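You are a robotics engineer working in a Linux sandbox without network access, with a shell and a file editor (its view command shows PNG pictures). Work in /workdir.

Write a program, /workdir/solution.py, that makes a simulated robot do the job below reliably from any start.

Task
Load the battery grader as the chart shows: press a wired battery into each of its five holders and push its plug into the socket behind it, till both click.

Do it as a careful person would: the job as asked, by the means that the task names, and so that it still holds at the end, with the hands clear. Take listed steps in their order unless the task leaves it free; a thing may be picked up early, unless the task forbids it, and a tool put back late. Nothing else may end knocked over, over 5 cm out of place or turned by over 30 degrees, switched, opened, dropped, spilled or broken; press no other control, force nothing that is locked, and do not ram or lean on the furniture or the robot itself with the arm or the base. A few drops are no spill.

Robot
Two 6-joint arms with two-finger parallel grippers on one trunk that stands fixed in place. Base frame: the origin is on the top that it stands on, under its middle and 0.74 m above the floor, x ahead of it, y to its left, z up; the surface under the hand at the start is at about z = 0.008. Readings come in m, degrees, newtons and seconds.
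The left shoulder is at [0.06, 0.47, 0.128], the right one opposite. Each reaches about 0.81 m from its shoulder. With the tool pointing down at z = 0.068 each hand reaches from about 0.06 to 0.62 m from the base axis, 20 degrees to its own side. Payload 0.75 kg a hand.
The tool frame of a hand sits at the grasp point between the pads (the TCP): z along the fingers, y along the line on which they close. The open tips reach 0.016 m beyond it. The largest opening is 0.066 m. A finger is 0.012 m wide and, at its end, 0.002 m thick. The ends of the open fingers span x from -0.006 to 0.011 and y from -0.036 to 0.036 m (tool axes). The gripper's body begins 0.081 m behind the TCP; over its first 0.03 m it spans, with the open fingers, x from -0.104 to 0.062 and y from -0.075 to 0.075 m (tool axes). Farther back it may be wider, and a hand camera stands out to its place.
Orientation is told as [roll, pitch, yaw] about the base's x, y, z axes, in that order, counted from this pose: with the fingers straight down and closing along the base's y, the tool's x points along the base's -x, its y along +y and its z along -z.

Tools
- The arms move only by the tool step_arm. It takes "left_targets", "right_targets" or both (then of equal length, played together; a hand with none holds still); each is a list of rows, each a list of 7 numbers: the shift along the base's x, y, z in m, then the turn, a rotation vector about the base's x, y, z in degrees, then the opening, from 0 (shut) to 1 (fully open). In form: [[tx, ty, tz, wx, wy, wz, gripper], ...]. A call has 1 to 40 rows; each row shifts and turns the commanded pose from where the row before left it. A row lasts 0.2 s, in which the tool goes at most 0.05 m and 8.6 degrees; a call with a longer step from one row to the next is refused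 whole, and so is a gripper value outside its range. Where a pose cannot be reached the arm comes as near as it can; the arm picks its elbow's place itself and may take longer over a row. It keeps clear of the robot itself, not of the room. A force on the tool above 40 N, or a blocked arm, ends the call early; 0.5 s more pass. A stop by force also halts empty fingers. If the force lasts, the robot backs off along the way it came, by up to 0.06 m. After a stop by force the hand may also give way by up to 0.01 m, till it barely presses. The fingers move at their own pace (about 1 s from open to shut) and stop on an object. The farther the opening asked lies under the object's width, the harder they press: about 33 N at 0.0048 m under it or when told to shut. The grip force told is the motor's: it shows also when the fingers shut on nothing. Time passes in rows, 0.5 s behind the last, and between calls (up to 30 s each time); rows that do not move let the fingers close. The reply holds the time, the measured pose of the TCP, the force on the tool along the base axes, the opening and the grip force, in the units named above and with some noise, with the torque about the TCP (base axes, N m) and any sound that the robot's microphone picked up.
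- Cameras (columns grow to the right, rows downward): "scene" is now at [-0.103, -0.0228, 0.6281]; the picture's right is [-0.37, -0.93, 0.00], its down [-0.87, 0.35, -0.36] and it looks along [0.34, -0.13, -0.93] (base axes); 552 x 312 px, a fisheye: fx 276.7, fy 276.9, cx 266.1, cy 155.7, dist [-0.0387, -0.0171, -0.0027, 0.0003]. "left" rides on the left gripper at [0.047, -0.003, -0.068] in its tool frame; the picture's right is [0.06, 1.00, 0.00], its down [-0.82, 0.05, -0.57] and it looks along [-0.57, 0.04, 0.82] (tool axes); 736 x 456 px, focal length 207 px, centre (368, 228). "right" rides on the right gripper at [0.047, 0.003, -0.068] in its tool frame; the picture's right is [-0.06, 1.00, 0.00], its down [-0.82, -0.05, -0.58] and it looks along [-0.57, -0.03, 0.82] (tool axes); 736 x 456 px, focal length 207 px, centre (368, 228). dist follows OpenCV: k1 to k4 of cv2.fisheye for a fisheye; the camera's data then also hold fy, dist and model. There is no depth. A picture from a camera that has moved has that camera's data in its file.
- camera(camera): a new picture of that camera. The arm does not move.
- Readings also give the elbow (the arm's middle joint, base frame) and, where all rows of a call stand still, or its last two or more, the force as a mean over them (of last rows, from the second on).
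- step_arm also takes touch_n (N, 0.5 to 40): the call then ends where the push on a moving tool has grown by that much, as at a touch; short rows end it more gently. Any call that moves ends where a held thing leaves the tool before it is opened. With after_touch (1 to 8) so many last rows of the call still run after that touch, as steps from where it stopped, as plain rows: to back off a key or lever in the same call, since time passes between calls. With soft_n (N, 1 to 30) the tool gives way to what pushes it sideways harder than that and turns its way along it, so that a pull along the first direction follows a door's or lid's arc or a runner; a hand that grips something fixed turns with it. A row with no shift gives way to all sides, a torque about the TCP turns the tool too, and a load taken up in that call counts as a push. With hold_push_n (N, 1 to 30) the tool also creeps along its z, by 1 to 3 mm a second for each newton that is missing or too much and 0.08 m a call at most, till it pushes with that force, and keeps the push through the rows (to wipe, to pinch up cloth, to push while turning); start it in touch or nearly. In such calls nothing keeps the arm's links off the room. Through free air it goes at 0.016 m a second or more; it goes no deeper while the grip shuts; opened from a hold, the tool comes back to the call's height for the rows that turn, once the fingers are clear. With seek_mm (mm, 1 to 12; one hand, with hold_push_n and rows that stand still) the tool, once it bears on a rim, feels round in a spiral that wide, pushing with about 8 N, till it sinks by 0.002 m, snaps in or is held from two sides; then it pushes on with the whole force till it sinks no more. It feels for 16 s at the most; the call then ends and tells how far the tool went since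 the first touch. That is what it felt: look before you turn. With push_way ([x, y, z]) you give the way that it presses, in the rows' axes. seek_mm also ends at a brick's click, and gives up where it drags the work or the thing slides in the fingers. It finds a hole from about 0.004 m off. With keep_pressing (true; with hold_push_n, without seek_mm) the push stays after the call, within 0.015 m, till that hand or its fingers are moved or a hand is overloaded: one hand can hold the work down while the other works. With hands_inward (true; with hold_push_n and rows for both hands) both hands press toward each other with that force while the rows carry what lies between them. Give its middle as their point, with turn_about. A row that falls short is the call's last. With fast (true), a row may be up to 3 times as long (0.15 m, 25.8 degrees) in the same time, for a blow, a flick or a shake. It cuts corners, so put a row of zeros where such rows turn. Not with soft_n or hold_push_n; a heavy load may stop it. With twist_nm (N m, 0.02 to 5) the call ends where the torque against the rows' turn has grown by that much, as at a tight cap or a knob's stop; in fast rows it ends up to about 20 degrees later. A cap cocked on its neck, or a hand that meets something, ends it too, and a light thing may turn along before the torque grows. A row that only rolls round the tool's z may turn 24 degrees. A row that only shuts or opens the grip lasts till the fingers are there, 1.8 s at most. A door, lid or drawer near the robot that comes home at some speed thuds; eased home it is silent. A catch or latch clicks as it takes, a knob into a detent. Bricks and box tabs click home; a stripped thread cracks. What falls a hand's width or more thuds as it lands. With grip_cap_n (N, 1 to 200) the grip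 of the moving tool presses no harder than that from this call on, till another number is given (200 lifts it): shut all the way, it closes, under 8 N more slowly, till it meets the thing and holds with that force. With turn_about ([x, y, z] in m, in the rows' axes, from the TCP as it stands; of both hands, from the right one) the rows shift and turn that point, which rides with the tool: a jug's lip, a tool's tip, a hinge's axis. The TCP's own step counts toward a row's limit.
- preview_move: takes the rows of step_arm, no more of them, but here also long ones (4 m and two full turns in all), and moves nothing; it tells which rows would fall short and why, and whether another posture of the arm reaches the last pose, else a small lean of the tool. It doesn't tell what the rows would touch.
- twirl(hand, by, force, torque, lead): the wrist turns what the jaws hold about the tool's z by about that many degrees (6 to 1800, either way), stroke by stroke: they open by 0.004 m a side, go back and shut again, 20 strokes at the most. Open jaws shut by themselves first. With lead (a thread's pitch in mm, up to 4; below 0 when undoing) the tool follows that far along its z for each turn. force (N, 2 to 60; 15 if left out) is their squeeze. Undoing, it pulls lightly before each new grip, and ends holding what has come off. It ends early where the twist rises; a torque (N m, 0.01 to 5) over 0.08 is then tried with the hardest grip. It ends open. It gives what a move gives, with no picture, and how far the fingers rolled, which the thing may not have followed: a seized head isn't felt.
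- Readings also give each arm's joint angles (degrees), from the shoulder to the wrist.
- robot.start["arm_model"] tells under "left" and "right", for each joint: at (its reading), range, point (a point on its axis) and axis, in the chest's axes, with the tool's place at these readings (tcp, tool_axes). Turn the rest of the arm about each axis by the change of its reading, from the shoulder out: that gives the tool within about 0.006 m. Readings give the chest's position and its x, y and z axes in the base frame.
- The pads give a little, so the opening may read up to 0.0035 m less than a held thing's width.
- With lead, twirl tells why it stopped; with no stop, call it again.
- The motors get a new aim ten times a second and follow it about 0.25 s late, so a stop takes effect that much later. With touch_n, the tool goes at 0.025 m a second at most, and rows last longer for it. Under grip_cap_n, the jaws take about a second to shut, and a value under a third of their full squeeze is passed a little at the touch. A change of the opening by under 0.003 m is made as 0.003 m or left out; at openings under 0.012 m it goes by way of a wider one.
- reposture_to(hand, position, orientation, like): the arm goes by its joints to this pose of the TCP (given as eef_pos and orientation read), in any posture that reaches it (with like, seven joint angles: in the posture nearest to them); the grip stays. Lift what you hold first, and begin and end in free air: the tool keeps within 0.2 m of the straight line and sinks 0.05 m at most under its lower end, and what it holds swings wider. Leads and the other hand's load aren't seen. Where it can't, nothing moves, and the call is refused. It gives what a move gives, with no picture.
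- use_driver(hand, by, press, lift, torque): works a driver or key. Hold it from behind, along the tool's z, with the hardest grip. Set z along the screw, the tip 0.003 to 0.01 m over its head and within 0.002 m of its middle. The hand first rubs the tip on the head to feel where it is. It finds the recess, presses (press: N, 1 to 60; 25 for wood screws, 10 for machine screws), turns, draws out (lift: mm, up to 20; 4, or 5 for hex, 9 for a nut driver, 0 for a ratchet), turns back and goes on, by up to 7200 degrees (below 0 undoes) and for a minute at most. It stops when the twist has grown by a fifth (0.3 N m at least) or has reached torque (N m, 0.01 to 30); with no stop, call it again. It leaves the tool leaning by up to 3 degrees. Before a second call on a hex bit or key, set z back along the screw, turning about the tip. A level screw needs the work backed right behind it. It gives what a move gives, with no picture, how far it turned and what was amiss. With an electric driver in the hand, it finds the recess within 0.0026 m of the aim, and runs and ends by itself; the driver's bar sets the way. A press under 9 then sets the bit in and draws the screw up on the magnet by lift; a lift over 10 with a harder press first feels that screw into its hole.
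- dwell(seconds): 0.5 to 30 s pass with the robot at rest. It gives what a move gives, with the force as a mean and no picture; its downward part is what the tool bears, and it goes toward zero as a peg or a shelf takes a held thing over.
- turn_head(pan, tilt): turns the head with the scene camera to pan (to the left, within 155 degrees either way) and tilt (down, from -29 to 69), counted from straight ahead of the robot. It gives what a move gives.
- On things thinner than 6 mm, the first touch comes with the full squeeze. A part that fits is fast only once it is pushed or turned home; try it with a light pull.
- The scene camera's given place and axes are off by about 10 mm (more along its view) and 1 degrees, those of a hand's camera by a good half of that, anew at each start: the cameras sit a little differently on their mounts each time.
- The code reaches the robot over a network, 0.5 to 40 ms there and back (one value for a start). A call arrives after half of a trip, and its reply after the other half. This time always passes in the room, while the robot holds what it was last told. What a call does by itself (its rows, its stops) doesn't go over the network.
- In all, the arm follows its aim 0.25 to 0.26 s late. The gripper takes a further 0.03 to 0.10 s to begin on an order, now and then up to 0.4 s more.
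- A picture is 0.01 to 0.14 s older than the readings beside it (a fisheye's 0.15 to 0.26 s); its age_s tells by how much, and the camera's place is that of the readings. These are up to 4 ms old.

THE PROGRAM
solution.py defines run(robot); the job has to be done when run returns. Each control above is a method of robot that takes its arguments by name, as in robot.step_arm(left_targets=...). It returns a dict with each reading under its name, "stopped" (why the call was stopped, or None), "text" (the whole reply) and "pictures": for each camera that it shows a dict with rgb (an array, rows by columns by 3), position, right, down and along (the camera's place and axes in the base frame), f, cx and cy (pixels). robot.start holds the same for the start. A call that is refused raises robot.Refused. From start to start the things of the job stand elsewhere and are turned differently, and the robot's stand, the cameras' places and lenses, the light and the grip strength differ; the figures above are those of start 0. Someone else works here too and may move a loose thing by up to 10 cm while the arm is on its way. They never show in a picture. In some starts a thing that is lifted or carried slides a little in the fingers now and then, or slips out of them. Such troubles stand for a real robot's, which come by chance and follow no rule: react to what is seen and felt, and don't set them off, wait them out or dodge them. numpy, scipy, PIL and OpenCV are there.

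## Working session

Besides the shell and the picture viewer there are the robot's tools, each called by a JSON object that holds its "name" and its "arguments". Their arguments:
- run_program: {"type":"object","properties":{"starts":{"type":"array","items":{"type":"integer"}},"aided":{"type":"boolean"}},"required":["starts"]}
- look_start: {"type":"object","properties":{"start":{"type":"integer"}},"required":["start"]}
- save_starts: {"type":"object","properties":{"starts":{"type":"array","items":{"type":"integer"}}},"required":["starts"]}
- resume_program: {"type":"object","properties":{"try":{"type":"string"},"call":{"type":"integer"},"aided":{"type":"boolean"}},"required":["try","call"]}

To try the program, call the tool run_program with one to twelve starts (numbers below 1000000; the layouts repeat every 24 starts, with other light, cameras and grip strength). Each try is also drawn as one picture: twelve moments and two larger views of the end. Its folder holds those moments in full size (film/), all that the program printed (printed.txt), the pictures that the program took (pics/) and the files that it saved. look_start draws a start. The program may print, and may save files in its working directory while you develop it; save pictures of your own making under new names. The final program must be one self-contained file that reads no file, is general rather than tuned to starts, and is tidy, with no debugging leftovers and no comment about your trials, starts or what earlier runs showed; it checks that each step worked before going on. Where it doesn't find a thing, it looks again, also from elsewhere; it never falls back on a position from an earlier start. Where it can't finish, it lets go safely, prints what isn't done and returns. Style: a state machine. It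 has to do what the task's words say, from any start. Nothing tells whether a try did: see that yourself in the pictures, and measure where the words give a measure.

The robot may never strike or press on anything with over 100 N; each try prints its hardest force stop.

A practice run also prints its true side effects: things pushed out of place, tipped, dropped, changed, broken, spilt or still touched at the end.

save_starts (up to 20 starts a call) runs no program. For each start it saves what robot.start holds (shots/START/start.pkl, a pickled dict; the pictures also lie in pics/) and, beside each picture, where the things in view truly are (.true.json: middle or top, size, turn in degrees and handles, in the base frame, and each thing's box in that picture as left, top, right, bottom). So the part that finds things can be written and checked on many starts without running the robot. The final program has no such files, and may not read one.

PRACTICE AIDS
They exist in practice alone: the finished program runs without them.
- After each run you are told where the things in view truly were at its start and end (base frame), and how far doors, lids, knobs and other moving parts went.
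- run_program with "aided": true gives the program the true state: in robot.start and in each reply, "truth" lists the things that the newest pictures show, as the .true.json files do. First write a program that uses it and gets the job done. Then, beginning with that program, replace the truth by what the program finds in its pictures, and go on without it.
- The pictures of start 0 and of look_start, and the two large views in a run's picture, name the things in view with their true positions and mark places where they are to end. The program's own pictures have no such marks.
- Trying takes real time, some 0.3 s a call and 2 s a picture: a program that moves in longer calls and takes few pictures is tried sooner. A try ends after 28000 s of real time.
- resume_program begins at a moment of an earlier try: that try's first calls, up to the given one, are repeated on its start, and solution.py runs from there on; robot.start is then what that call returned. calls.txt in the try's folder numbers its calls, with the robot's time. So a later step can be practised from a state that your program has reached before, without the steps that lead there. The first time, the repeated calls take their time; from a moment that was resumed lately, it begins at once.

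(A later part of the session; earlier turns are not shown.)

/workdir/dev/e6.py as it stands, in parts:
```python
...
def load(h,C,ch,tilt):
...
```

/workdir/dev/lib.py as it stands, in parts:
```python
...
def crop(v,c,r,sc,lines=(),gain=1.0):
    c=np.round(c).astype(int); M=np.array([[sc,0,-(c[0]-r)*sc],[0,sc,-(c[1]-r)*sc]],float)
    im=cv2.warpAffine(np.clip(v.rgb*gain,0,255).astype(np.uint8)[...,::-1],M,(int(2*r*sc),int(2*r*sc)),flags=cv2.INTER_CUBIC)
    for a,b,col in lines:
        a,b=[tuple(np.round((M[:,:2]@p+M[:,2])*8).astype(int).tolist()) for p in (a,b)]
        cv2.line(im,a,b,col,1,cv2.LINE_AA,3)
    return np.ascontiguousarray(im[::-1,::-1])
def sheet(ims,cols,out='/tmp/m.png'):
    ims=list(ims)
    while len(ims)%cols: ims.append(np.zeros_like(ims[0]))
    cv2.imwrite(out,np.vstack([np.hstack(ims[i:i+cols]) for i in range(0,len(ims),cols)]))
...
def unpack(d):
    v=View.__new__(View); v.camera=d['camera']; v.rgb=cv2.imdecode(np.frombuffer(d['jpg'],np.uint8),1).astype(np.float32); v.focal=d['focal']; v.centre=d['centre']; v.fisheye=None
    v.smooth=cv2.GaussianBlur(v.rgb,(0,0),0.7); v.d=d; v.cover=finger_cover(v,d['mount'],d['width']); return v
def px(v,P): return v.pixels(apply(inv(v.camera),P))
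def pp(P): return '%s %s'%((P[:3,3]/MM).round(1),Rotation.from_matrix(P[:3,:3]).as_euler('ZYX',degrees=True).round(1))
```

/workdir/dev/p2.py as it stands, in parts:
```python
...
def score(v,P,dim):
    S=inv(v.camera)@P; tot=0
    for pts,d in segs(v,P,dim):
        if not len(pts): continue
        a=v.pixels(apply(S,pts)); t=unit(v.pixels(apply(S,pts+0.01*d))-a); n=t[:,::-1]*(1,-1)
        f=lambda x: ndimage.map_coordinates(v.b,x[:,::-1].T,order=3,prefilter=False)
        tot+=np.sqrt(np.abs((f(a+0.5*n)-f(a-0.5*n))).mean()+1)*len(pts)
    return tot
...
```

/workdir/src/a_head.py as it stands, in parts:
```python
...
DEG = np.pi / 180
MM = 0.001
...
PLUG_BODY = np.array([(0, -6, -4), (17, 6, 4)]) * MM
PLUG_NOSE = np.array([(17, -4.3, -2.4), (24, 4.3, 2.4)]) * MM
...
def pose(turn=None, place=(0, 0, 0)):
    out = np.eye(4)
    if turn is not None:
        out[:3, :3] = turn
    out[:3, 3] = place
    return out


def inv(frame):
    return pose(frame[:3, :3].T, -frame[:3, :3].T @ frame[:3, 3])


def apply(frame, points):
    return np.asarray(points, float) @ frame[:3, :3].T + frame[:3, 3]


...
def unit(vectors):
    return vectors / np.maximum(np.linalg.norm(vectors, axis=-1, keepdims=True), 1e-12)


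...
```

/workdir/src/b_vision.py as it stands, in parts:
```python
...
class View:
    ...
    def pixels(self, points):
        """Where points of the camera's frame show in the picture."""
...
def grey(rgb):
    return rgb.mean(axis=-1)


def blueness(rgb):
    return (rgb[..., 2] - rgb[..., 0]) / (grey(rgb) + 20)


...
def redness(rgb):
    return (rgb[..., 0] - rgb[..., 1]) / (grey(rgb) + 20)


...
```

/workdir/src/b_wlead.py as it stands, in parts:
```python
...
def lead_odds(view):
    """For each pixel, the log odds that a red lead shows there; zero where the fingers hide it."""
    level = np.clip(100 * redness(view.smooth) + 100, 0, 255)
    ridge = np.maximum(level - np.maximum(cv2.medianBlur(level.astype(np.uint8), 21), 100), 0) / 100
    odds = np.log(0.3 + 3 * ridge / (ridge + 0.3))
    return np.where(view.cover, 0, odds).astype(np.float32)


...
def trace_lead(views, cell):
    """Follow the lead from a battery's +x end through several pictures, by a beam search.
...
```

```bash
cd /workdir && cat src/e_job.py dev/x_dev.py dev/e11.py dev/mk.sh dev/lib.py
```

```text
# ---------------------------------------------------------------------------- the job

State = Enum("State", "FIND_GRADER CALIBRATE SURVEY INSPECT STRAIGHTEN PICK_CELL CARRY_CELL PRESS_CELL "
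                      "FIND_PLUG PICK_PLUG CARRY_PLUG PUSH_PLUG CHECK FINISH")
SIDES = {"left": 1, "right": -1}
TRAVEL_Z = 0.16
LIFT = 0.19
# The battery's way down: how far behind and over its seat it is, and its pitch in degrees.
LAYING = ((0.055, 0.18, 15), (0.055, 0.15, 15), (0.028, 0.125, 15), (0.003, 0.085, 10), (-0.003, 0.045, 0), (0, 0.025, 0))


class Setback(Exception):
    """A step that did not work."""


def need(condition, trouble):
    if not condition:
        raise Setback(trouble)


def seat_pose(channel):
    return flat_pose((0, CHANNEL_Y[channel], HOLDER_Z + CELL_R), 0)


def pitched(frame, angle):
    """The frame with its x axis raised by that angle."""
    return frame @ pose(rot((0, -angle, 0)))


def squared(held):
    """A held thing's pose in the tool frame, once the pads have centred and squared it."""
    x = unit(held[:3, 0] * (1, 0, 1))
    y = np.array([0, np.sign(held[1, 1]), 0])
    return pose(np.stack([x, y, np.cross(x, y)], axis=1), held[:3, 3] * (1, 0, 1))


class Job:
    """The state machine: each state's method does one step, checks it, and names the next state."""

    def __init__(self, robot):
        self.robot = robot
        self.hands = {side: Hand(robot, side) for side in SIDES}
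        self.hand = self.hands["left"]
        self.scene_fix = None
        self.seated, self.plugged = set(), set()
        self.channel = self.cell = self.held = None

    # Getting about.

    def rise(self, hand, height=TRAVEL_Z):
        if hand.tip()[2] < height - 0.02:
            hand.move(shifted(hand.tool(), z=height - hand.tip()[2]))

    def park(self, hand):
        """Take a hand out of the other's way and out of the scene camera's view."""
        place = apply(hand.stand, (0.28, 0.47 * SIDES[hand.side], 0.2))
        if np.linalg.norm(hand.tip() - place) > 0.03:
            self.rise(hand)
            hand.opening = FULL_OPENING
            hand.move(tip_pose(place))

    def take(self, hand):
        """Go on with this hand."""
        for other in self.hands.values():
            if other is not hand:
                self.park(other)
        self.hand = hand

    def scene(self, pan=0):
        """A picture of the scene camera, with the camera's place as the robot tells it."""
        self.robot.turn_head(pan=pan, tilt=68)
        view = View(self.robot.camera(camera="scene")["pictures"]["scene"])
        view.camera = view.told
        return view

    # The states.

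    def find_grader(self):
        for hand in self.hands.values():
            self.park(hand)
        for pan in (0, 20, -20):
            view = self.scene(pan)
            row = find_holder_row(view, (0.28, 0), (0.3, 0.4))
            if row is not None:
                self.scene_fix = righted(view.told, row) @ inv(view.told)
                for hand in self.hands.values():
                    hand.stand = inv(flat_pose((*row[0], 0), row[1]))
                return State.CALIBRATE
        raise Setback("the grader is not in sight")

    def calibrate(self):
        for hand in self.hands.values():
            side = SIDES[hand.side]
            self.take(hand)
            pictures = [View(self.robot.start["pictures"][hand.side])]
            for x, y, z in ((0.015, 0.10, 0.17), (0.02, 0.06, 0.21), (0.0, 0.13, 0.20), (0.04, 0.08, 0.24)):
                hand.move(tip_pose((x, side * y, z)))
                pictures.append(hand.look())
                if not any(hand.find_mount(view) for view in pictures):
                    continue
                view = pictures[-1]
                view.camera = hand.tool() @ hand.mount
                row = find_holder_row(view, (0, 0), (0.12, 0.25))
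                if row is not None and hand.find_grader(view, righted(view.camera, row), (8, 5, 3, 2)):
                    break
            else:
                raise Setback(f"the {hand.side} camera does not find the grader")
            for place, yaw, tilt in (((0.02, 0.12, 0.08), -0.5, 0.3), ((0, 0.10, 0.06), 0, 0), ((0.06, 0.08, 0.06), 0, 0.6)):
                if hand.move(tip_pose(np.multiply(place, (1, side, 1)), side * yaw, tilt)):
                    hand.find_grader(hand.look(), reaches=(12, 6, 3, 2))
        return State.SURVEY

    def loose_cells(self, view):
        cells = find_cells(view, (-0.08, 0), (0.33, 0.66), 2 * MM)
        places = [apply(inv(self.hand.stand), cell[:3, 3]) for cell in cells]
        return [cell for cell, place in zip(cells, places) if abs(place[1]) < 0.6 and not any(
            np.linalg.norm(cell[:2, 3] - seat_pose(channel)[:2, 3]) < 0.016 for channel in self.seated)]

    def survey(self):
        """Choose the next battery, the hand for it and its holder."""
        free = [channel for channel in range(5) if channel not in self.seated]
        for hand in self.hands.values():
            self.park(hand)
        for pan in (0, 35, -35):
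            view = self.scene(pan)
            view.camera = self.scene_fix @ view.told
            cells = self.loose_cells(view)
            if cells:
                break
        need(cells, "no loose battery is in sight")
        self.cell = min(cells, key=lambda cell: abs(cell[1, 3]) + self.penalty(cell))
        side = "left" if self.cell[1, 3] > 0 else "right"
        mates = sum(cell[1, 3] * SIDES[side] > 0 for cell in cells)
        self.channel = free[::SIDES[side]][min(mates, len(free)) - 1]
        self.take(self.hands[side])
        return State.INSPECT

    def penalty(self, cell):
        return 0

    def see_cell(self, view, radius):
        """The pose of the battery that lies nearest to where self.cell was, or None."""
        cells = find_cells(view, self.cell[:2, 3], (radius + 0.04,) * 2, 1.5 * MM)
        if not cells:
            return None
        cell = min(cells, key=lambda cell: np.linalg.norm(cell[:2, 3] - self.cell[:2, 3]))
        if cell[:3, 0] @ self.cell[:3, 0] < 0:
            cell = cell @ flat_pose((0, 0, 0), np.pi)
        fit = Fit(view, cell_outline, view.camera, cell, [1e-4, 3 * DEG, 10 * DEG, 0.005, 0.005, 0.005], (8, 5, 3, 2))
        return fit.pose if fit.count >= 25 else None

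    def inspect(self):
        raise NotImplementedError

    def holding(self, cell, held):
        """The tool pose that has the battery at `cell`, rolled about its axis as far as the reach demands."""
        tools = [cell @ pose(rot((-SIDES[self.hand.side] * roll * DEG, 0, 0))) @ inv(held) for roll in range(0, 45, 3)]
        return next((tool for tool in tools if self.hand.stretch(tool) < 0.95), tools[-1])

    def laying_path(self, held):
        """Tool poses that set the hanging plug on top of the grader and end just over the holder."""
        seat = seat_pose(self.channel)
        return [self.holding(pitched(shifted(seat, x=x, z=z), pitch * DEG), held) for x, z, pitch in LAYING]

    def pick_cell(self):
        hand = self.hand
        hand.opening = 0.04
        for tilt in (15, 25, 5, -10):
            hold = tip_pose((0.002, 0, -0.003), 0, tilt * DEG)
            grasp = self.cell @ hold
            if hand.reaches(shifted(grasp, z=0.1), grasp, shifted(grasp, z=LIFT), *self.laying_path(inv(hold)),
                            self.holding(seat_pose(self.channel), inv(hold))):
                break
        else:
            raise Setback("the battery or its holder is out of reach")
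        need(hand.move(shifted(grasp, z=0.1), shifted(grasp, z=0.04)), "the way to the battery is blocked")
        for opening in (0.034, 0.028):
            cell = self.see_cell(hand.look(), 0.02)
            need(cell is not None and np.linalg.norm(cell[:3, 3] - self.cell[:3, 3]) < 0.02
                 and cell[:3, 0] @ self.cell[:3, 0] > 0.95, "the battery is no longer where it was")
            self.cell, hand.opening = cell, opening
            hand.settle(shifted(cell @ hold, z=0.02), 1.5 * MM, 3)
        grasp = self.cell @ hold
        hand.settle(grasp, 1 * MM, 4)
        need(np.linalg.norm(hand.tip() - apply(grasp, TIP)) < 0.005, "the fingers do not get around the battery")
        need(0.014 < hand.grip(0) < 0.021, "the fingers missed the battery")
        self.held = squared(inv(hand.tool()) @ self.cell)
        return State.CARRY_CELL

    def see_held_cell(self):
        """Find how the battery now lies in the hand."""
        hand = self.hand
        need(0.014 < hand.value("width") < 0.021, "the battery has slipped out")
        view = hand.look()
        hand.find_grader(view)
        spread = [1e-4, 2 * DEG, 1.5 * DEG, 0.005, 0.001, 0.003]
        fits = [Fit(view, cell_outline, hand.mount, self.held @ pose(None, (x, 0, 0)), spread, (12, 6, 3, 2))
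                for x in (0, -0.008, 0.008)]
        fit = max(fits, key=lambda fit: fit.count)
        need(fit.count >= 25, "the battery is not seen between the fingers")
        self.held = fit.pose

    def carry_cell(self):
        """Lift the battery until its lead hangs free of all others, and bring it over its holder."""
        hand = self.hand
        path = self.laying_path(self.held)
        for poses, pace in (([shifted(hand.tool(), z=LIFT)], 0.012), (path[:1], 0.025), (path[1:], 0.015)):
            need(hand.move(*poses, pace=pace), "the way to the holder is blocked")
            need(0.014 < hand.value("width") < 0.021, "the battery has slipped out")
        return State.PRESS_CELL

    def press_cell(self):
        hand, seat = self.hand, seat_pose(self.channel)
        for height in (0.016, 0.012):
            self.see_held_cell()
            seated = self.holding(seat, self.held)
            hand.settle(shifted(seated, z=height), 0.7 * MM, 4)
        hand.sounds.clear()
        for height, force in ((0.005, 0), (0, 6), (0, 13), (0, 20), (0, 27), (0, 34)):
            if not hand.press(shifted(seated, z=height), (0, 0, -force), self.held[:3, 3]) or hand.sounds:
                break
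        hand.relax()
        need(hand.sounds, "the battery did not click into its holder")
        hand.grip(0.03)
        hand.move(shifted(hand.tool(), z=0.03), pace=0.015)
        self.seated.add(self.channel)
        return State.FIND_PLUG
import pickle,traceback,base64,zlib,time
np.set_printoptions(suppress=True,precision=4,linewidth=170)
class Logged:
    """dev: counts every call"""
    def __init__(s,robot,n=0): s.r=robot; s.start=robot.start; s.Refused=robot.Refused; s.n=n; s.last=robot.start; s.truth={}
    def __getattr__(s,name):
        f=getattr(s.r,name)
        def call(**k):
            out=f(**k); s.n+=1; s.last=out
            if name=='preview_move' and 'every row' not in out['text']: print('   preview',out['text'][:150])
            if name=='step_arm' and (out['stopped'] or 'out of reach' in out['text'] or 'heard' in out['text']):
                print('   [%d]'%s.n,[l[:160] for l in out['text'].split('\n') if l.startswith(('heard','stopped')) or 'out of reach' in l])
            return out
        return call
def show(h,tag=''):
    T=h.tool(); print('  ',tag,h.side,'tip',(h.tip()/MM).round(1),'rot',(rotvec(T[:3,:3]@np.diag([-1.,1,-1]))/DEG).round(1),'F',h.force().round(1),'w',h.value('width'),'g',h.value('grasp_force'),'n',h.robot.n)
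def pp(P): return '%s %s'%((P[:3,3]/MM).round(1),Rotation.from_matrix(P[:3,:3]).as_euler('ZYX',degrees=True).round(1))
def truth(h,name):
    return [dict(t,w=apply(h.stand,t['centre'])) for t in h.robot.last.get('truth',[]) if name in t['name']]
def packed(v,h): return dict(camera=v.camera,jpg=cv2.imencode('.png',v.rgb.astype(np.uint8))[1].tobytes(),focal=v.focal,centre=v.centre,tool=h.tool(),width=h.value('width'),mount=h.mount,side=h.side,stand=h.stand,n=h.robot.n,truth=h.robot.last.get('truth'))
DATA=[]
_press=Hand.press
def press(s,target,force,point):
    r=_press(s,target,force,point); show(s,'press %s miss %s'%(np.array(force),((apply(s.tool(),point)-apply(target,point))/MM).round(1))); return r
Hand.press=press
class Dev(Job):
    def see_held_cell(s):
        a=s.held; Job.see_held_cell(s); print('   held',(between(a,s.held)*np.r_[[1/DEG]*3,[1/MM]*3]).round(1))

    def penalty(s,cell): return 0.0 if abs(wrap(2*heading(cell)))<80*DEG else 1
    def inspect(s):
        h=s.hand; c=s.cell[:3,3]; views=[]
        h.opening=FULL_OPENING
        for dx,dy,z,yaw,tilt in ((0.10,0.05,0.17,0,10),(0.06,-0.05,0.17,0,5)):
            if h.move(tip_pose((c[0]+dx,c[1]+dy,z),yaw*DEG,tilt*DEG)): v=h.look(); views.append(packed(v,h))
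        s.cell=s.see_cell(v,0.12); need(s.cell is not None,'no cell')
        DATA.append(('table',s.cell,views))
        t=min(truth(h,'wired'),key=lambda t:np.linalg.norm(t['w']-s.cell[:3,3])); print(pp(s.cell),t['w'],t['yaw']+90)
        if np.cos(heading(s.cell)-(t['yaw']+90)*DEG)<0: s.cell=s.cell@flat_pose((0,0,0),np.pi)
        return State.PICK_CELL
    def find_plug(s):
        h=s.hand; y=CHANNEL_Y[s.channel]; views=[]; h.opening=FULL_OPENING; sg=SIDES[h.side]
        h.move(shifted(h.tool(),z=0.06))
        for p,yaw,tilt in (((0.09,y+sg*0.01,0.14),0,10),((0.10,y+sg*0.03,0.11),-sg*25,20),((0.10,y-sg*0.02,0.11),sg*20,20)):
            if h.move(tip_pose(p,yaw*DEG,tilt*DEG)): v=h.look(); print('grader',h.find_grader(v),h.last_fit.count,h.surprise[3:]/MM); views.append(packed(v,h))
        ts=truth(h,'plug'); P=np.array([0.16,y,0.08])
        if ts:
            t=min(ts,key=lambda t:np.linalg.norm(t['w']-P)); print('PLUG',s.channel,t['w']-(0,y,0),t['yaw']+90,t['tilt'])
            if np.linalg.norm(t['w']-P)<0.08: P=t['w']
        for yaw,tilt in ((25,35),(0,50),(-30,30)):
            T=tip_pose(P,sg*yaw*DEG,tilt*DEG); T=shifted(T,*(-0.025*T[:3,2]))
            if h.move(T): v=h.look(); print('grader',h.find_grader(v),h.last_fit.count,h.surprise[3:]/MM); views.append(packed(v,h))
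        DATA.append(('seated',seat_pose(s.channel),views))
        return State.SURVEY if len(s.seated)<5 else None
def run(robot):
    job=Dev(Logged(robot)); state=State.FIND_GRADER; fails=0
    try:
        while state and fails<2:
            print(state.name,job.robot.n,job.hand.side,job.channel)
            try: state=getattr(job,state.name.lower())()
            except Setback as e:
                print('SETBACK',e); show(job.hand); fails+=1; job.hand.relax(); job.hand.grip(0.035); state=State.SURVEY
    finally: pickle.dump(DATA,open('data.pkl','wb'))
#!/bin/sh
cd /workdir; cat src/[a-e]_*.py "$@" > solution.py; python3 -m py_compile solution.py
import pickle,sys,time,glob
exec(''.join(open(f).read() for f in sorted(glob.glob('/workdir/src/[a-c]*.py'))))
np.set_printoptions(suppress=True,precision=3,linewidth=190)
def mkview(t):
    v=View.__new__(View); v.camera=t[0]; v.rgb=t[1].astype(np.float32); v.focal=t[2]; v.centre=t[3]; v.fisheye=None
    v.smooth=cv2.GaussianBlur(v.rgb,(0,0),0.7); v.tool=t[4]; v.width=t[5]; return v
def crop(v,c,r,sc,lines=(),gain=1.0):
    c=np.round(c).astype(int); M=np.array([[sc,0,-(c[0]-r)*sc],[0,sc,-(c[1]-r)*sc]],float)
    im=cv2.warpAffine(np.clip(v.rgb*gain,0,255).astype(np.uint8)[...,::-1],M,(int(2*r*sc),int(2*r*sc)),flags=cv2.INTER_CUBIC)
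    for a,b,col in lines:
        a,b=[tuple(np.round((M[:,:2]@p+M[:,2])*8).astype(int).tolist()) for p in (a,b)]
        cv2.line(im,a,b,col,1,cv2.LINE_AA,3)
    return np.ascontiguousarray(im[::-1,::-1])
def sheet(ims,cols,out='/tmp/m.png'):
    ims=list(ims)
    while len(ims)%cols: ims.append(np.zeros_like(ims[0]))
    cv2.imwrite(out,np.vstack([np.hstack(ims[i:i+cols]) for i in range(0,len(ims),cols)]))
import json
def picview(f):
    d=json.load(open(f[:-4]+'.json')); d['rgb']=cv2.imread(f)[...,::-1]; v=View(d); v.camera=v.told; return v
def unpack(d):
    v=View.__new__(View); v.camera=d['camera']; v.rgb=cv2.imdecode(np.frombuffer(d['jpg'],np.uint8),1).astype(np.float32); v.focal=d['focal']; v.centre=d['centre']; v.fisheye=None
    v.smooth=cv2.GaussianBlur(v.rgb,(0,0),0.7); v.d=d; v.cover=finger_cover(v,d['mount'],d['width']); return v
def px(v,P): return v.pixels(apply(inv(v.camera),P))
def pp(P): return '%s %s'%((P[:3,3]/MM).round(1),Rotation.from_matrix(P[:3,:3]).as_euler('ZYX',degrees=True).round(1))
```

```bash
cd /workdir && cat dev/p2.py dev/t5.py dev/e12.py dev/emb.py; ls runs; ls runs/022_start0 runs/022_start3 runs/020_start3; cat runs/022_start0/printed.txt | grep -v press | head -120
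```

```text
exec(open('/workdir/dev/lib.py').read())
from scipy.optimize import minimize
V=[mkview(t) for t in pickle.load(open('runs/016_start1/views.pkl','rb'))]
def box_edges(x0,x1,w,h,eye):
    lo=np.array([x0,-w/2,-h/2]); hi=np.array([x1,w/2,h/2]); out=[]
    for a in range(3):
        b,c=[k for k in range(3) if k!=a]
        for sb in (0,1):
            for sc in (0,1):
                p=lo.copy(); p[b]=(lo,hi)[sb][b]; p[c]=(lo,hi)[sc][c]; q=p.copy(); q[a]=hi[a]
                if (eye[b]-p[b])*(2*sb-1)>0 or (eye[c]-p[c])*(2*sc-1)>0: out.append((p,q))
    return out
def hidden(P,eye,x0,x1,w,h):
    lo=np.array([x0,-w/2,-h/2])+1e-5; hi=np.array([x1,w/2,h/2])-1e-5; d=eye-P
    t0=(lo-P)/d; t1=(hi-P)/d
    return np.maximum(np.minimum(t0,t1).max(1),0)<np.maximum(t0,t1).min(1)
def segs(v,P,dim):
    L,W,H,l,w,hh=dim; eye=apply(inv(P),v.camera[:3,3]); out=[]
    for own,other in (((0,L,W,H),(L,L+l,w,hh)),((L,L+l,w,hh),(0,L,W,H))):
        for p,q in box_edges(*own,eye):
            pts=p+np.linspace(0.1,0.9,9)[:,None]*(q-p); ok=~hidden(pts,eye,*other)
            out.append((pts[ok],q-p))
    return out
def score(v,P,dim):
    S=inv(v.camera)@P; tot=0
    for pts,d in segs(v,P,dim):
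        if not len(pts): continue
        a=v.pixels(apply(S,pts)); t=unit(v.pixels(apply(S,pts+0.01*d))-a); n=t[:,::-1]*(1,-1)
        f=lambda x: ndimage.map_coordinates(v.b,x[:,::-1].T,order=3,prefilter=False)
        tot+=np.sqrt(np.abs((f(a+0.5*n)-f(a-0.5*n))).mean()+1)*len(pts)
    return tot
idx=[1,2,3,4,5,6,7,8]; dim=np.array([16,12,8,7,8,5])*MM; poses={}
poses=pickle.load(open('/tmp/poses.pkl','rb'))
for i in idx: V[i].b=ndimage.spline_filter(V[i].smooth[...,2])
yaws={i:(24.5 if i<6 else 35.5)*DEG for i in idx}
poses={i:flat_pose(poses[i][:3,3],yaws[i]) for i in idx}
dim=np.array([16.3,12,8,7.3,8.8,5.2])*MM
for it in range(5):
    for i in idx:
        P0=poses[i]; mk=lambda x:nudged(P0,np.r_[0,0,x[0]*DEG,x[1:4]*MM])
        r=minimize(lambda x:-score(V[i],mk(x),dim),np.zeros(4),method='Nelder-Mead',options=dict(xatol=0.01,fatol=0.01,initial_simplex=np.vstack([np.zeros(4),0.5*np.eye(4)]))); poses[i]=mk(r.x)
    r=minimize(lambda x:-sum(score(V[i],poses[i],dim+x*MM*(1,0,1,1,1,1)) for i in idx),np.zeros(6),method='Nelder-Mead',options=dict(xatol=0.01,fatol=0.01,initial_simplex=np.vstack([np.zeros(6),0.3*np.eye(6)])))
    dim=dim+r.x*MM*(1,0,1,1,1,1); print(dim/MM,r.fun)
for i in idx: print(poses[i][:3,3]/MM,heading(poses[i])/DEG)
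ims=[]
for i in (1,4,5,8):
    v=V[i]; P=poses[i]; S=inv(v.camera)@P; c=v.pixels(apply(S,(0.018,0,0)))
    lines=[(*v.pixels(apply(S,pts[[0,-1]])),(0,255,0)) for pts,d in segs(v,P,dim) if len(pts)]
    ims.append(crop(v,c,24,8,lines,1.2))
for i in (1,4,5,8):
    v=V[i]; P=poses[i]; S=inv(v.camera)@P; c=v.pixels(apply(S,(0.018,0,0))); ims.append(crop(v,c,24,8,(),1.2))
sheet(ims,4)
exec(open('/workdir/dev/lib.py').read())
ims=[]
for f in sys.argv[2:]:
  for k,c,vs in pickle.load(open(f,'rb')):
    if k!=sys.argv[1] or len(vs)<2: continue
    V=[unpack(d) for d in vs][:3]; t0=time.time()
    res=[trace_lead(V,c)] if k=='seated' else [trace_lead(V,c@flat_pose((0,0,0),a)) for a in (0,np.pi)]
    L,sc=max(res,key=lambda r:r[1])
    print(k,[round(r[1],2) for r in res],len(L),(L[-1]/MM).round(1),unit(L[-1]-L[-4]),'z',(L[::4,2]/MM).round().astype(int),round(time.time()-t0,1))
    v=V[0]; p=px(v,L); ims.append(crop(v,(p.min(0)+p.max(0))/2,110,1.5,[(a,a+0.3,(0,255,0)) for a in p]))
sheet(ims,4)
def run(robot):
    robot=Logged(robot)
    st=pickle.loads(zlib.decompress(base64.b64decode(START))); robot.start=dict(st,**{k:v for k,v in robot.start.items() if k!='pictures'})
    L,R=Hand(robot,'left'),Hand(robot,'right'); L.opening=0; show(L)
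    def rep(tag):
        R.look(); print(tag,[(t['name'][:5],t['centre'],t.get('yaw'),t.get('tilt')) for t in robot.last.get('truth',[]) if 0.31>t['centre'][1]>0 and 'red' not in t['name'] and t['centre'][0]<0.5])
    print(R.move(tip_pose((0.41,0.10,0.10),95*DEG,50*DEG))); rep(0)
    print(R.move(tip_pose((0.38,0.17,0.08),95*DEG,65*DEG))); rep(0)
import pickle,zlib,base64,sys,numpy as np
st=pickle.load(open(f'/workdir/shots/{sys.argv[1]}/start.pkl','rb'))
for p in st['pictures'].values(): p['rgb']=np.zeros((8,8,3),np.uint8)
st.pop('truth',None)
print('START=%r'%base64.b64encode(zlib.compress(pickle.dumps(st))).decode())
002_start1
004_start0
005_start7
006_start0
007_start0
008_start3
009_start21
010_start1
011_start1
012_start1
013_start1
014_start1
015_start1
016_start1
017_start3
018_start3
019_start3
020_start3
021_start3
022_start0
022_start3
023_start3
024_start3
runs/020_start3:
calls.txt
data.pkl
film
film.png
pics
printed.txt
solution.py

runs/022_start0:
calls.txt
data.pkl
film
film.png
pics
printed.txt
solution.py

runs/022_start3:
calls.txt
data.pkl
film
film.png
pics
printed.txt
solution.py
FIND_GRADER 0 left None
CALIBRATE 4 left None
SURVEY 24 right None
INSPECT 28 left 2
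[-182.6  223.2    6.2] [18.2  1.4 -0.1] [-0.1936  0.2182  0.0091] 18.0
PICK_CELL 32 left 2
CARRY_CELL 44 left 2
PRESS_CELL 47 left 2
   held [-0.  -3.  -0.1  3.  -0.  -2.3]
   held [ 0.   0.2  0.1 -0.  -0.1  0. ]
   [59] ['heard: snap']
FIND_PLUG 62 left 2
PLUG 2 [0.1464 0.0056 0.0852] 0.0 119
grader True 115 [-0.9797  0.4108 -0.3752]
SURVEY 65 left 2
INSPECT 69 right 3
[-134.4 -245.6    4.5] [-35.2  -0.3  -0. ] [-0.1296 -0.2464  0.0092] -35.0
PICK_CELL 73 right 3
CARRY_CELL 81 right 3
PRESS_CELL 84 right 3
   held [ 0.1 -2.7  0.3  2.6 -0.  -1.9]
   held [-0.   0.3 -0.   0.   0.  -0.2]
   [91] ['heard: snap']
FIND_PLUG 94 right 3
grader True 127 [-0.1814  0.2343  0.2967]
grader True 127 [-0.0385  0.0639  0.1008]
grader True 114 [-0.3448  0.6424 -0.1363]
PLUG 3 [0.1668 0.0013 0.0832] 3.0 116
grader True 46 [-0.2069  0.4449 -0.5139]
grader False 24 [-0.2069  0.4449 -0.5139]
grader True 77 [-0.4052 -0.1712  0.3009]
SURVEY 107 right 3
INSPECT 111 right 4
[  33.9 -305.1    5.4] [5.7 1.3 0.1] [ 0.0379 -0.3075  0.0092] 5.0
PICK_CELL 115 right 4
CARRY_CELL 126 right 4
PRESS_CELL 129 right 4
   held [-0.  -2.2 -0.1  2.3 -0.1 -2.4]
   held [-0.   0.1 -0.1  0.   0.  -0.1]
   [139] ['heard: snap']
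FIND_PLUG 142 right 4
grader True 119 [-0.3802 -0.3452  0.0655]
grader True 73 [-0.8616 -0.6287  0.7971]
grader True 83 [0.589  0.5918 0.555 ]
PLUG 4 [ 0.1663 -0.0091  0.0832] -5.0 116
grader True 26 [ 0.6962  0.0326 -0.7165]
grader False 12 [ 0.6962  0.0326 -0.7165]
grader True 88 [-0.3414 -0.1145 -0.0135]
SURVEY 155 right 4
INSPECT 159 left 1
[-34.  344.3   6.2] [-8.6  1.1  0. ] [-0.0438  0.3387  0.0093] -9.0
PICK_CELL 163 left 1
CARRY_CELL 174 left 1
PRESS_CELL 177 left 1
   held [-0.  -3.5 -0.2  2.4 -0.2 -1.3]
   held [-0.  -0.  -0.1  0.   0.1 -0. ]
   [188] ['heard: snap']
FIND_PLUG 191 left 1
grader True 146 [-0.3794 -0.4108  0.9602]
PLUG 1 [ 0.1495 -0.0072  0.0833] -2.0 115
grader True 106 [-0.6098  0.1998 -0.214 ]
grader True 101 [-0.5117 -0.1021  1.0124]
SURVEY 198 left 1
INSPECT 202 left 0
[-14.6 402.3   6.3] [-11.    1.2   0. ] [-0.0245  0.3955  0.0094] -11.0
PICK_CELL 206 left 0
CARRY_CELL 217 left 0
PRESS_CELL 220 left 0
   held [-0.1 -3.5 -0.4  3.3 -0.2 -1.5]
   held [ 0.  -0.2  0.1  0.   0.   0. ]
   [228] ['heard: snap']
FIND_PLUG 231 left 0
grader True 112 [-0.6905 -0.4004  0.8691]
grader True 107 [-0.1036 -0.1779  0.3078]
grader True 88 [ 1.2244 -0.9612  1.2665]
PLUG 0 [0.1495 0.0047 0.0844] 7.0 117
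grader True 29 [ 0.5285 -0.7223  0.6329]
grader True 67 [-0.2296  0.1322 -0.1104]
grader True 118 [-0.0109 -0.311   0.9486]
```

```bash
cd /workdir && cat > /tmp/a.py <<'E'
exec(open('/workdir/dev/lib.py').read())
D=pickle.load(open('/workdir/runs/022_start0/data.pkl','rb'))
for kind,cell,vs in D:
    print(kind,pp(cell),len(vs))
ims=[]
k=[d for d in D if d[0]=='seated'][0]
for d in k[2]:
    v=unpack(d); ims.append(np.ascontiguousarray(v.rgb.astype(np.uint8)[::-1,::-1,::-1]))
sheet(ims,2)
E
python3 /tmp/a.py
```

```text
table [-182.6  223.2    6.2] [18.2  1.4 -0.1] 2
seated [ 0.  0. 20.] [0. 0. 0.] 1
table [-134.4 -245.6    4.5] [-35.2  -0.3  -0. ] 2
seated [  0. -66.  20.] [0. 0. 0.] 6
table [  33.9 -305.1    5.4] [5.7 1.3 0.1] 2
seated [   0. -132.   20.] [0. 0. 0.] 6
table [-34.  344.3   6.2] [-8.6  1.1  0. ] 2
seated [ 0. 66. 20.] [0. 0. 0.] 3
table [-14.6 402.3   6.3] [-11.    1.2   0. ] 2
seated [  0. 132.  20.] [0. 0. 0.] 6
```

```bash
cd /workdir && cat > /tmp/a.py <<'E'
exec(open('/workdir/dev/lib.py').read())
D=pickle.load(open('/workdir/runs/022_start0/data.pkl','rb'))
ims=[]
k=[d for d in D if d[0]=='seated'][1]
for d in k[2]:
    v=unpack(d); ims.append(np.ascontiguousarray(v.rgb.astype(np.uint8)[::-1,::-1,::-1]))
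sheet(ims,2)
E
python3 /tmp/a.py
```

```text
(no output)
```

View /tmp/m.png

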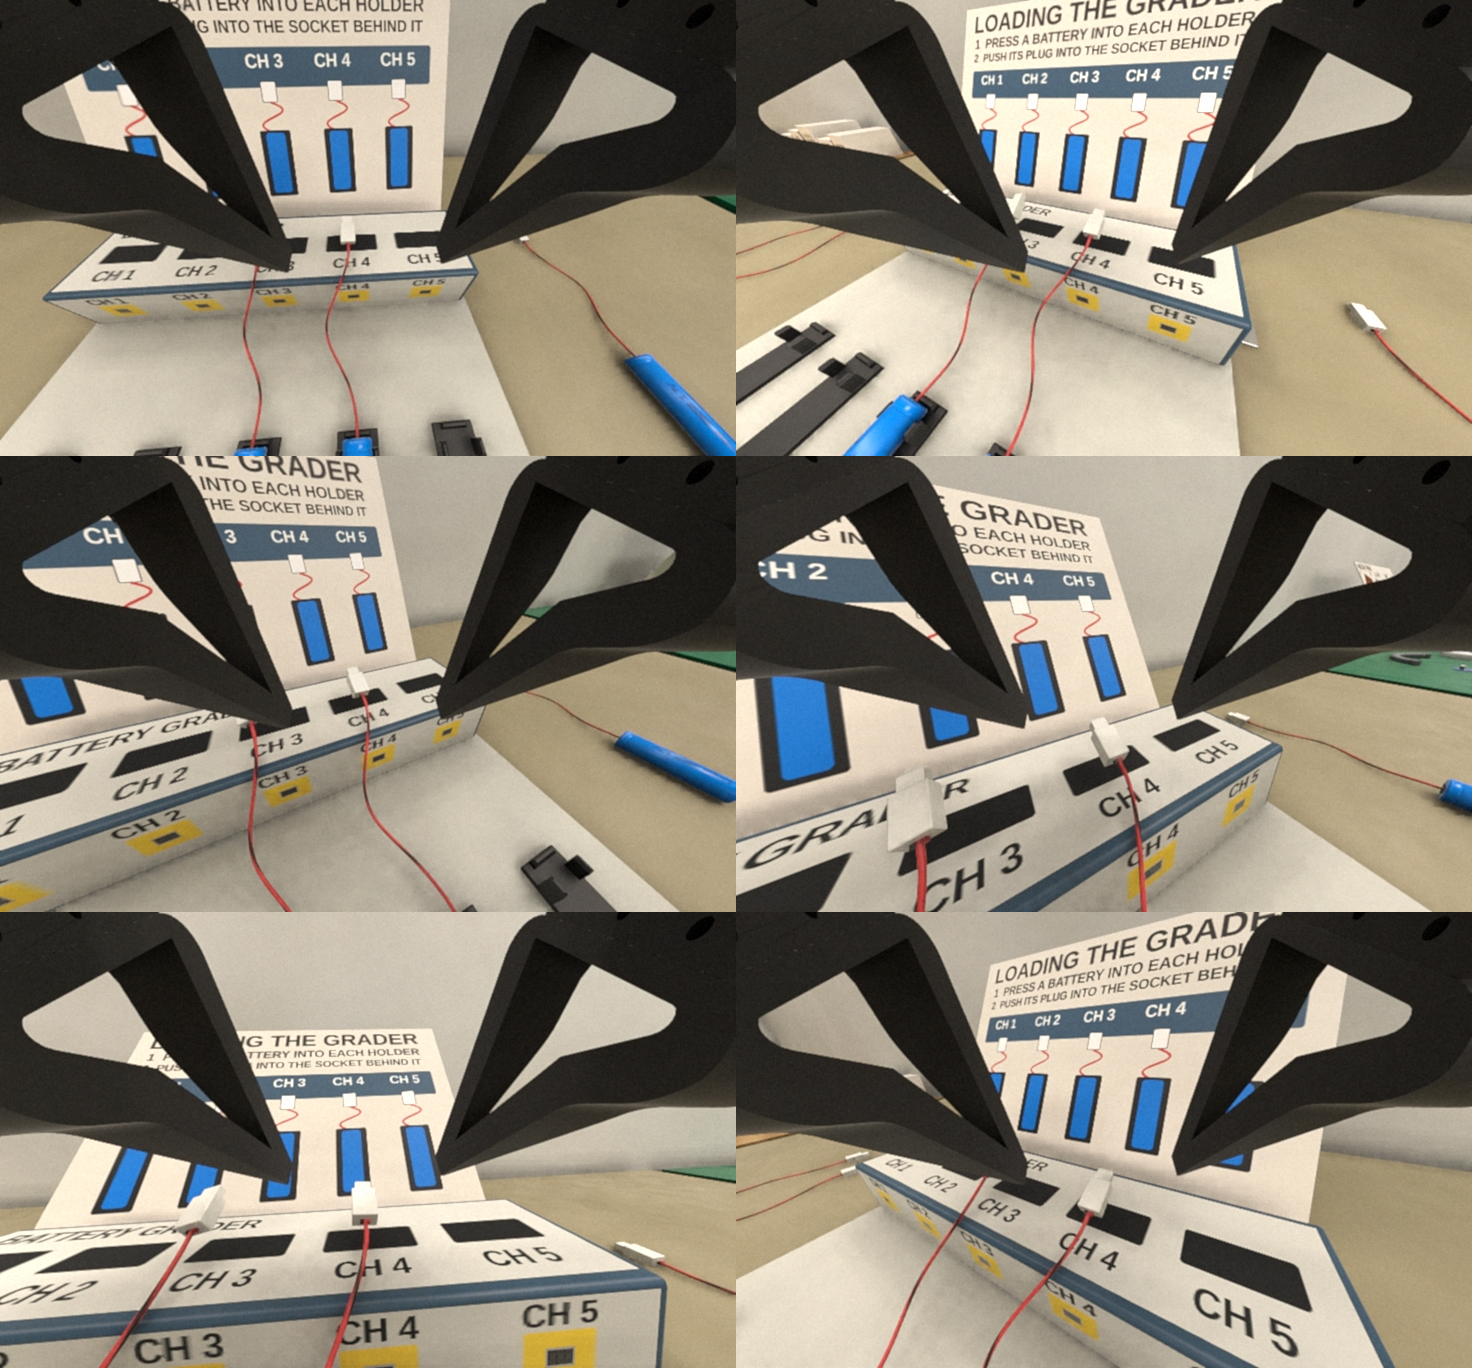

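```bash
cd /workdir && cat > src/b_xplug.py <<'E'


def plug_samples():
    """Points on the plug's edges (place, direction, both faces' normals) and on its faces."""
    edges, faces, axes = [], [], np.eye(3)
    for box in (PLUG_BODY, PLUG_NOSE):
        middle, half = box.mean(axis=0), (box[1] - box[0]) / 2
        for a, b, c in ((0, 1, 2), (1, 2, 0), (2, 0, 1)):
            run, first, second = axes[[a, b, c]] * half
            count = round(half[a] / (1.3 * MM))
            for u, v in ((1, 1), (1, -1), (-1, 1), (-1, -1)):
                corner = middle + u * first + v * second
                if box is PLUG_BODY or corner[0] > box[0, 0] + MM:
                    edges += [np.r_[corner + t * run, axes[a], u * axes[b], v * axes[c]]
                              for t in 0.7 * np.linspace(-1, 1, count)]
                if box is PLUG_BODY:
                    faces += [middle + side * run + 0.5 * (u * first + v * second) for side in (1, -1)]
    return np.array(edges, np.float32), np.array(faces, np.float32)


PLUG_EDGES, PLUG_FACES = plug_samples()
PLUG_TAIL = np.float32([(-1, 0, 0), (-2.5, 0, 0), (-4, 0, 0)]) * MM


def unhidden(points, eyes):
    """For each eye, which of the points in the plug's frame the plug does not hide."""
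    rays = 1 / (eyes[:, None] - points + 1e-9)
    free = True
    for low, high in np.float32([PLUG_BODY, PLUG_NOSE]):
        near, far = (low + 1e-5 - points) * rays, (high - 1e-5 - points) * rays
        free = free & (np.maximum(np.minimum(near, far).max(axis=2), 0) > np.maximum(near, far).min(axis=2))
    return free


class PlugSight:
    """Tells how well poses of a plug agree with one picture."""

    def __init__(self, view, blur):
        self.view = view
        level = np.log(cv2.GaussianBlur(view.rgb[..., 1:].mean(axis=2), (0, 0), blur) + 40)
        self.slopes = np.dstack(np.gradient(level)[::-1]) * blur
        white = np.median(np.sort(grey(view.smooth).ravel())[-view.cover.size // 5:])
        colour = np.maximum(np.abs(redness(view.smooth)), np.abs(blueness(view.smooth) + 0.07))
        pale = np.clip((grey(view.smooth) / white - 0.3) / 0.15, 0, 1) * np.clip((0.25 - colour) / 0.1, 0, 1)
        self.layers = np.dstack([pale, lead_odds(view), ~view.cover]).astype(np.float32)

    def scores(self, turns, places):
        camera = self.view.camera
        eyes = np.einsum("nij,ni->nj", turns, camera[:3, 3] - places).astype(np.float32)
        turns, places = camera[:3, :3].T @ turns, (places - camera[:3, 3]) @ camera[:3, :3]

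        def project(points):
            return np.clip(self.view.pixels(points @ turns.transpose(0, 2, 1) + places[:, None]), -9, 9999).astype(np.float32)

        def read(layers, grid):
            return cv2.remap(layers, grid[..., 0], grid[..., 1], cv2.INTER_LINEAR)

        points = PLUG_EDGES[:, :3]
        grid = project(points)
        run = project(points + MM * PLUG_EDGES[:, 3:6]) - grid
        size = np.linalg.norm(run, axis=2) + 1e-6
        slope = read(self.slopes, grid)
        across = np.abs(slope[..., 0] * run[..., 1] - slope[..., 1] * run[..., 0]) / size
        along = np.abs(np.sum(slope * run, axis=2)) / size
        rays = unit(eyes[:, None] - points)
        facing = np.minimum(*(np.sum(rays * PLUG_EDGES[:, i:i + 3], axis=2) for i in (6, 9)))
        weight = unhidden(points, eyes) * read(self.layers, grid)[..., 2] * np.where(facing > 0, np.minimum(facing / 0.3, 1), 1)
        total = np.sum(weight * size * (np.log((across + 0.008) / (along + 0.008)) + 0.3 * np.log1p(across / 0.008) - 0.4), axis=1)
        scale = self.view.focal[0] * MM / np.linalg.norm(eyes, axis=1)
        grid = project(PLUG_FACES)
        pale, _, open_ = read(self.layers, grid).transpose(2, 0, 1)
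        rough = np.log1p(np.linalg.norm(read(self.slopes, grid), axis=2) / 0.03)
        total -= scale * np.sum(unhidden(PLUG_FACES, eyes) * open_ * (3 * (1 - pale) + rough), axis=1)
        return total + 2 * scale * np.sum(unhidden(PLUG_TAIL, eyes) * read(self.layers, project(PLUG_TAIL))[..., 1], axis=1)


def fit_plug(views, guess, spread, blurs=(2, 1.3, 0.8), count=900):
    """The plug's pose that suits the pictures best, by a cross-entropy search, and its score.

    `spread` is the doubt of the guess: turns about the plug's middle and shifts, in its own axes.
    """
    random = np.random.default_rng(0)
    middle = PLUG_BODY.mean(axis=0)
    steps = random.normal(size=(3 * count, 6))
    for blur in blurs:
        sights = [PlugSight(view, blur) for view in views]
        for _ in range(3):
            turns = Rotation.from_rotvec(steps[:, :3] * spread[:3]).as_matrix()
            places = apply(guess, middle + steps[:, 3:] * spread[3:] - turns @ middle)
            turns = guess[:3, :3] @ turns
            scores = sum(sight.scores(turns, places) for sight in sights)
            best = np.argsort(np.sum(steps ** 2, axis=1) - scores)[:40]
            elite = steps[best]
            scatter = random.multivariate_normal(np.zeros(6), np.cov(elite.T) / 3 + (0.04 * blur) ** 2 * np.eye(6), count)
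            steps = np.vstack([elite, elite[np.arange(count) % 40] + scatter])
    return pose(turns[best[0]], places[best[0]]), scores[best[0]]
E
cat > dev/t6.py <<'E'
exec(open('/workdir/dev/lib.py').read())
def wire(v,P):
    eye=apply(inv(P),v.camera[:3,3])[None]; ok=unhidden(PLUG_EDGES[:,:3],eye)[0]
    e=PLUG_EDGES[ok]; return [(a,b,(0,200,0)) for a,b in zip(px(v,apply(P,e[:,:3]-0.4*MM*e[:,3:6])),px(v,apply(P,e[:,:3]+0.4*MM*e[:,3:6])))]
def along(place,way):
    y=unit(np.cross((0,0,1),way)); return pose(np.stack([way,y,np.cross(way,y)],1),place)
if __name__=='__main__':
  ims=[]
  for f in sys.argv[1:]:
   for k,c,vs in pickle.load(open(f,'rb')):
    if k!='seated' or len(vs)<6: continue
    V=[unpack(d) for d in vs]; t0=time.time()
    L,sc=trace_lead(V[:3],c); G=along(L[-1],unit(L[-1]-L[-5]))
    P,s=fit_plug(V[:3],G,np.r_[20*DEG,12*DEG,12*DEG,6*MM,1.5*MM,1.5*MM]); t1=time.time()
    print(round(sc,2),pp(G),'->',pp(P),round(s),round(t1-t0,1))
    for i,v in enumerate(V):
        Q=P
        if i>2:
            Q,s=fit_plug([v],P,np.r_[10*DEG,6*DEG,6*DEG,1.5*MM,1.5*MM,1.5*MM]); print('      ',i,pp(Q),round(s))
        ims.append(crop(v,px(v,apply(Q,(0.01,0,0))),30,4,wire(v,Q)))
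  sheet(ims,6)
E
python3 dev/t6.py runs/022_start0/data.pkl runs/022_start3/data.pkl runs/020_start3/data.pkl
```

```text
0.59 [155.2 -64.9  74.1] [ -5.8 -15.2  -0. ] -> [151.9 -64.1  76.4] [  2.3 -25.7   3.4] 202 1.6
       3 [152.3 -64.6  76. ] [  1.2 -26.4   4.5] 143
       4 [152.7 -63.7  76.3] [  0.3 -26.3   2.9] 124
       5 [151.4 -63.7  76.4] [  2.7 -23.2   1.3] 127
0.56 [ 153.  -138.9   77.2] [ -0.8 -27.5   0. ] -> [ 151.7 -138.8   77.1] [ -3.  -25.6   1. ] 170 1.6
       3 [ 150.6 -138.8   77.5] [ -1.6 -26.3  -3.5] 100
       4 [ 152.  -138.4   76.6] [ -3.8 -26.1   0.8] 120
       5 [ 151.6 -138.1   76.8] [ -1.3 -23.1   0.6] 133
0.54 [154.2 139.8  73.2] [ -2.3 -11.5   0. ] -> [151.6 140.6  76.6] [  7.9 -26.1   1.1] 170 1.5
       3 [152.5 142.1  76.4] [  5.3 -28.7   0.2] 64
       4 [151.9 141.1  76.7] [  8.1 -27.1   2.7] 116
       5 [152.  140.5  76.4] [  6.4 -27.    5.5] 122
0.62 [154.9 -74.9  74.2] [ -1.3 -15.5   0. ] -> [151.7 -75.   76.6] [ -5.4 -28.2   2.4] 184 1.5
       3 [152.3 -75.6  76. ] [ -5.7 -26.6   0.9] 115
       4 [152.9 -75.   76.2] [ -4.9 -26.   -0.4] 122
       5 [152.2 -74.6  76.6] [ -5.  -25.1  -3.1] 146
0.62 [ 149.4 -131.3   75.7] [ -9.2 -24.4   0. ] -> [ 148.6 -130.1   76.1] [  1.  -30.2   1.8] 231 1.5
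       3 [ 149.2 -131.    76.1] [ -0.6 -24.8   2.7] 130
       4 [ 148.3 -130.3   75.7] [  0.4 -25.7   2.1] 113
       5 [ 148.8 -130.2   76.2] [  1.  -28.3  -0.5] 138
0.68 [147.5  70.9  77.9] [ -7.9 -38.6   0. ] -> [149.6  71.5  77.7] [  3.3 -24.3  -1.1] 169 1.5
       3 [150.6  72.8  76.3] [  2.9 -27.4   2.1] 117
       4 [149.4  72.3  77.5] [ -0.1 -28.2   1.5] 91
       5 [150.9  71.   75.9] [  3.7 -24.8   2.6] 135
0.51 [120.5 -15.7  11. ] [94.3 -1.1  0. ] -> [117.6 -15.3  15.1] [89.   6.3 33.7] 203 1.5
       3 [117.6 -15.3  15.1] [88.9  6.2 33.6] 0
       4 [117.6 -15.3  15.1] [88.9  6.2 33.6] 0
       5 [116.8 -14.8  15.5] [86.2  8.1 29.9] 97
0.48 [127.1 -92.5   8.1] [ 6.  60.4 -0. ] -> [129.6 -95.5   5.8] [-11.   66.3  -3.2] 17 1.5
       3 [128.4 -95.    3.9] [-4.2 65.5 17.7] -6
       4 [130.6 -97.8   6.4] [-19.   65.2   5.7] -5
       5 [127.5 -96.4   2.7] [-23.1  58.4 -24. ] -6
```

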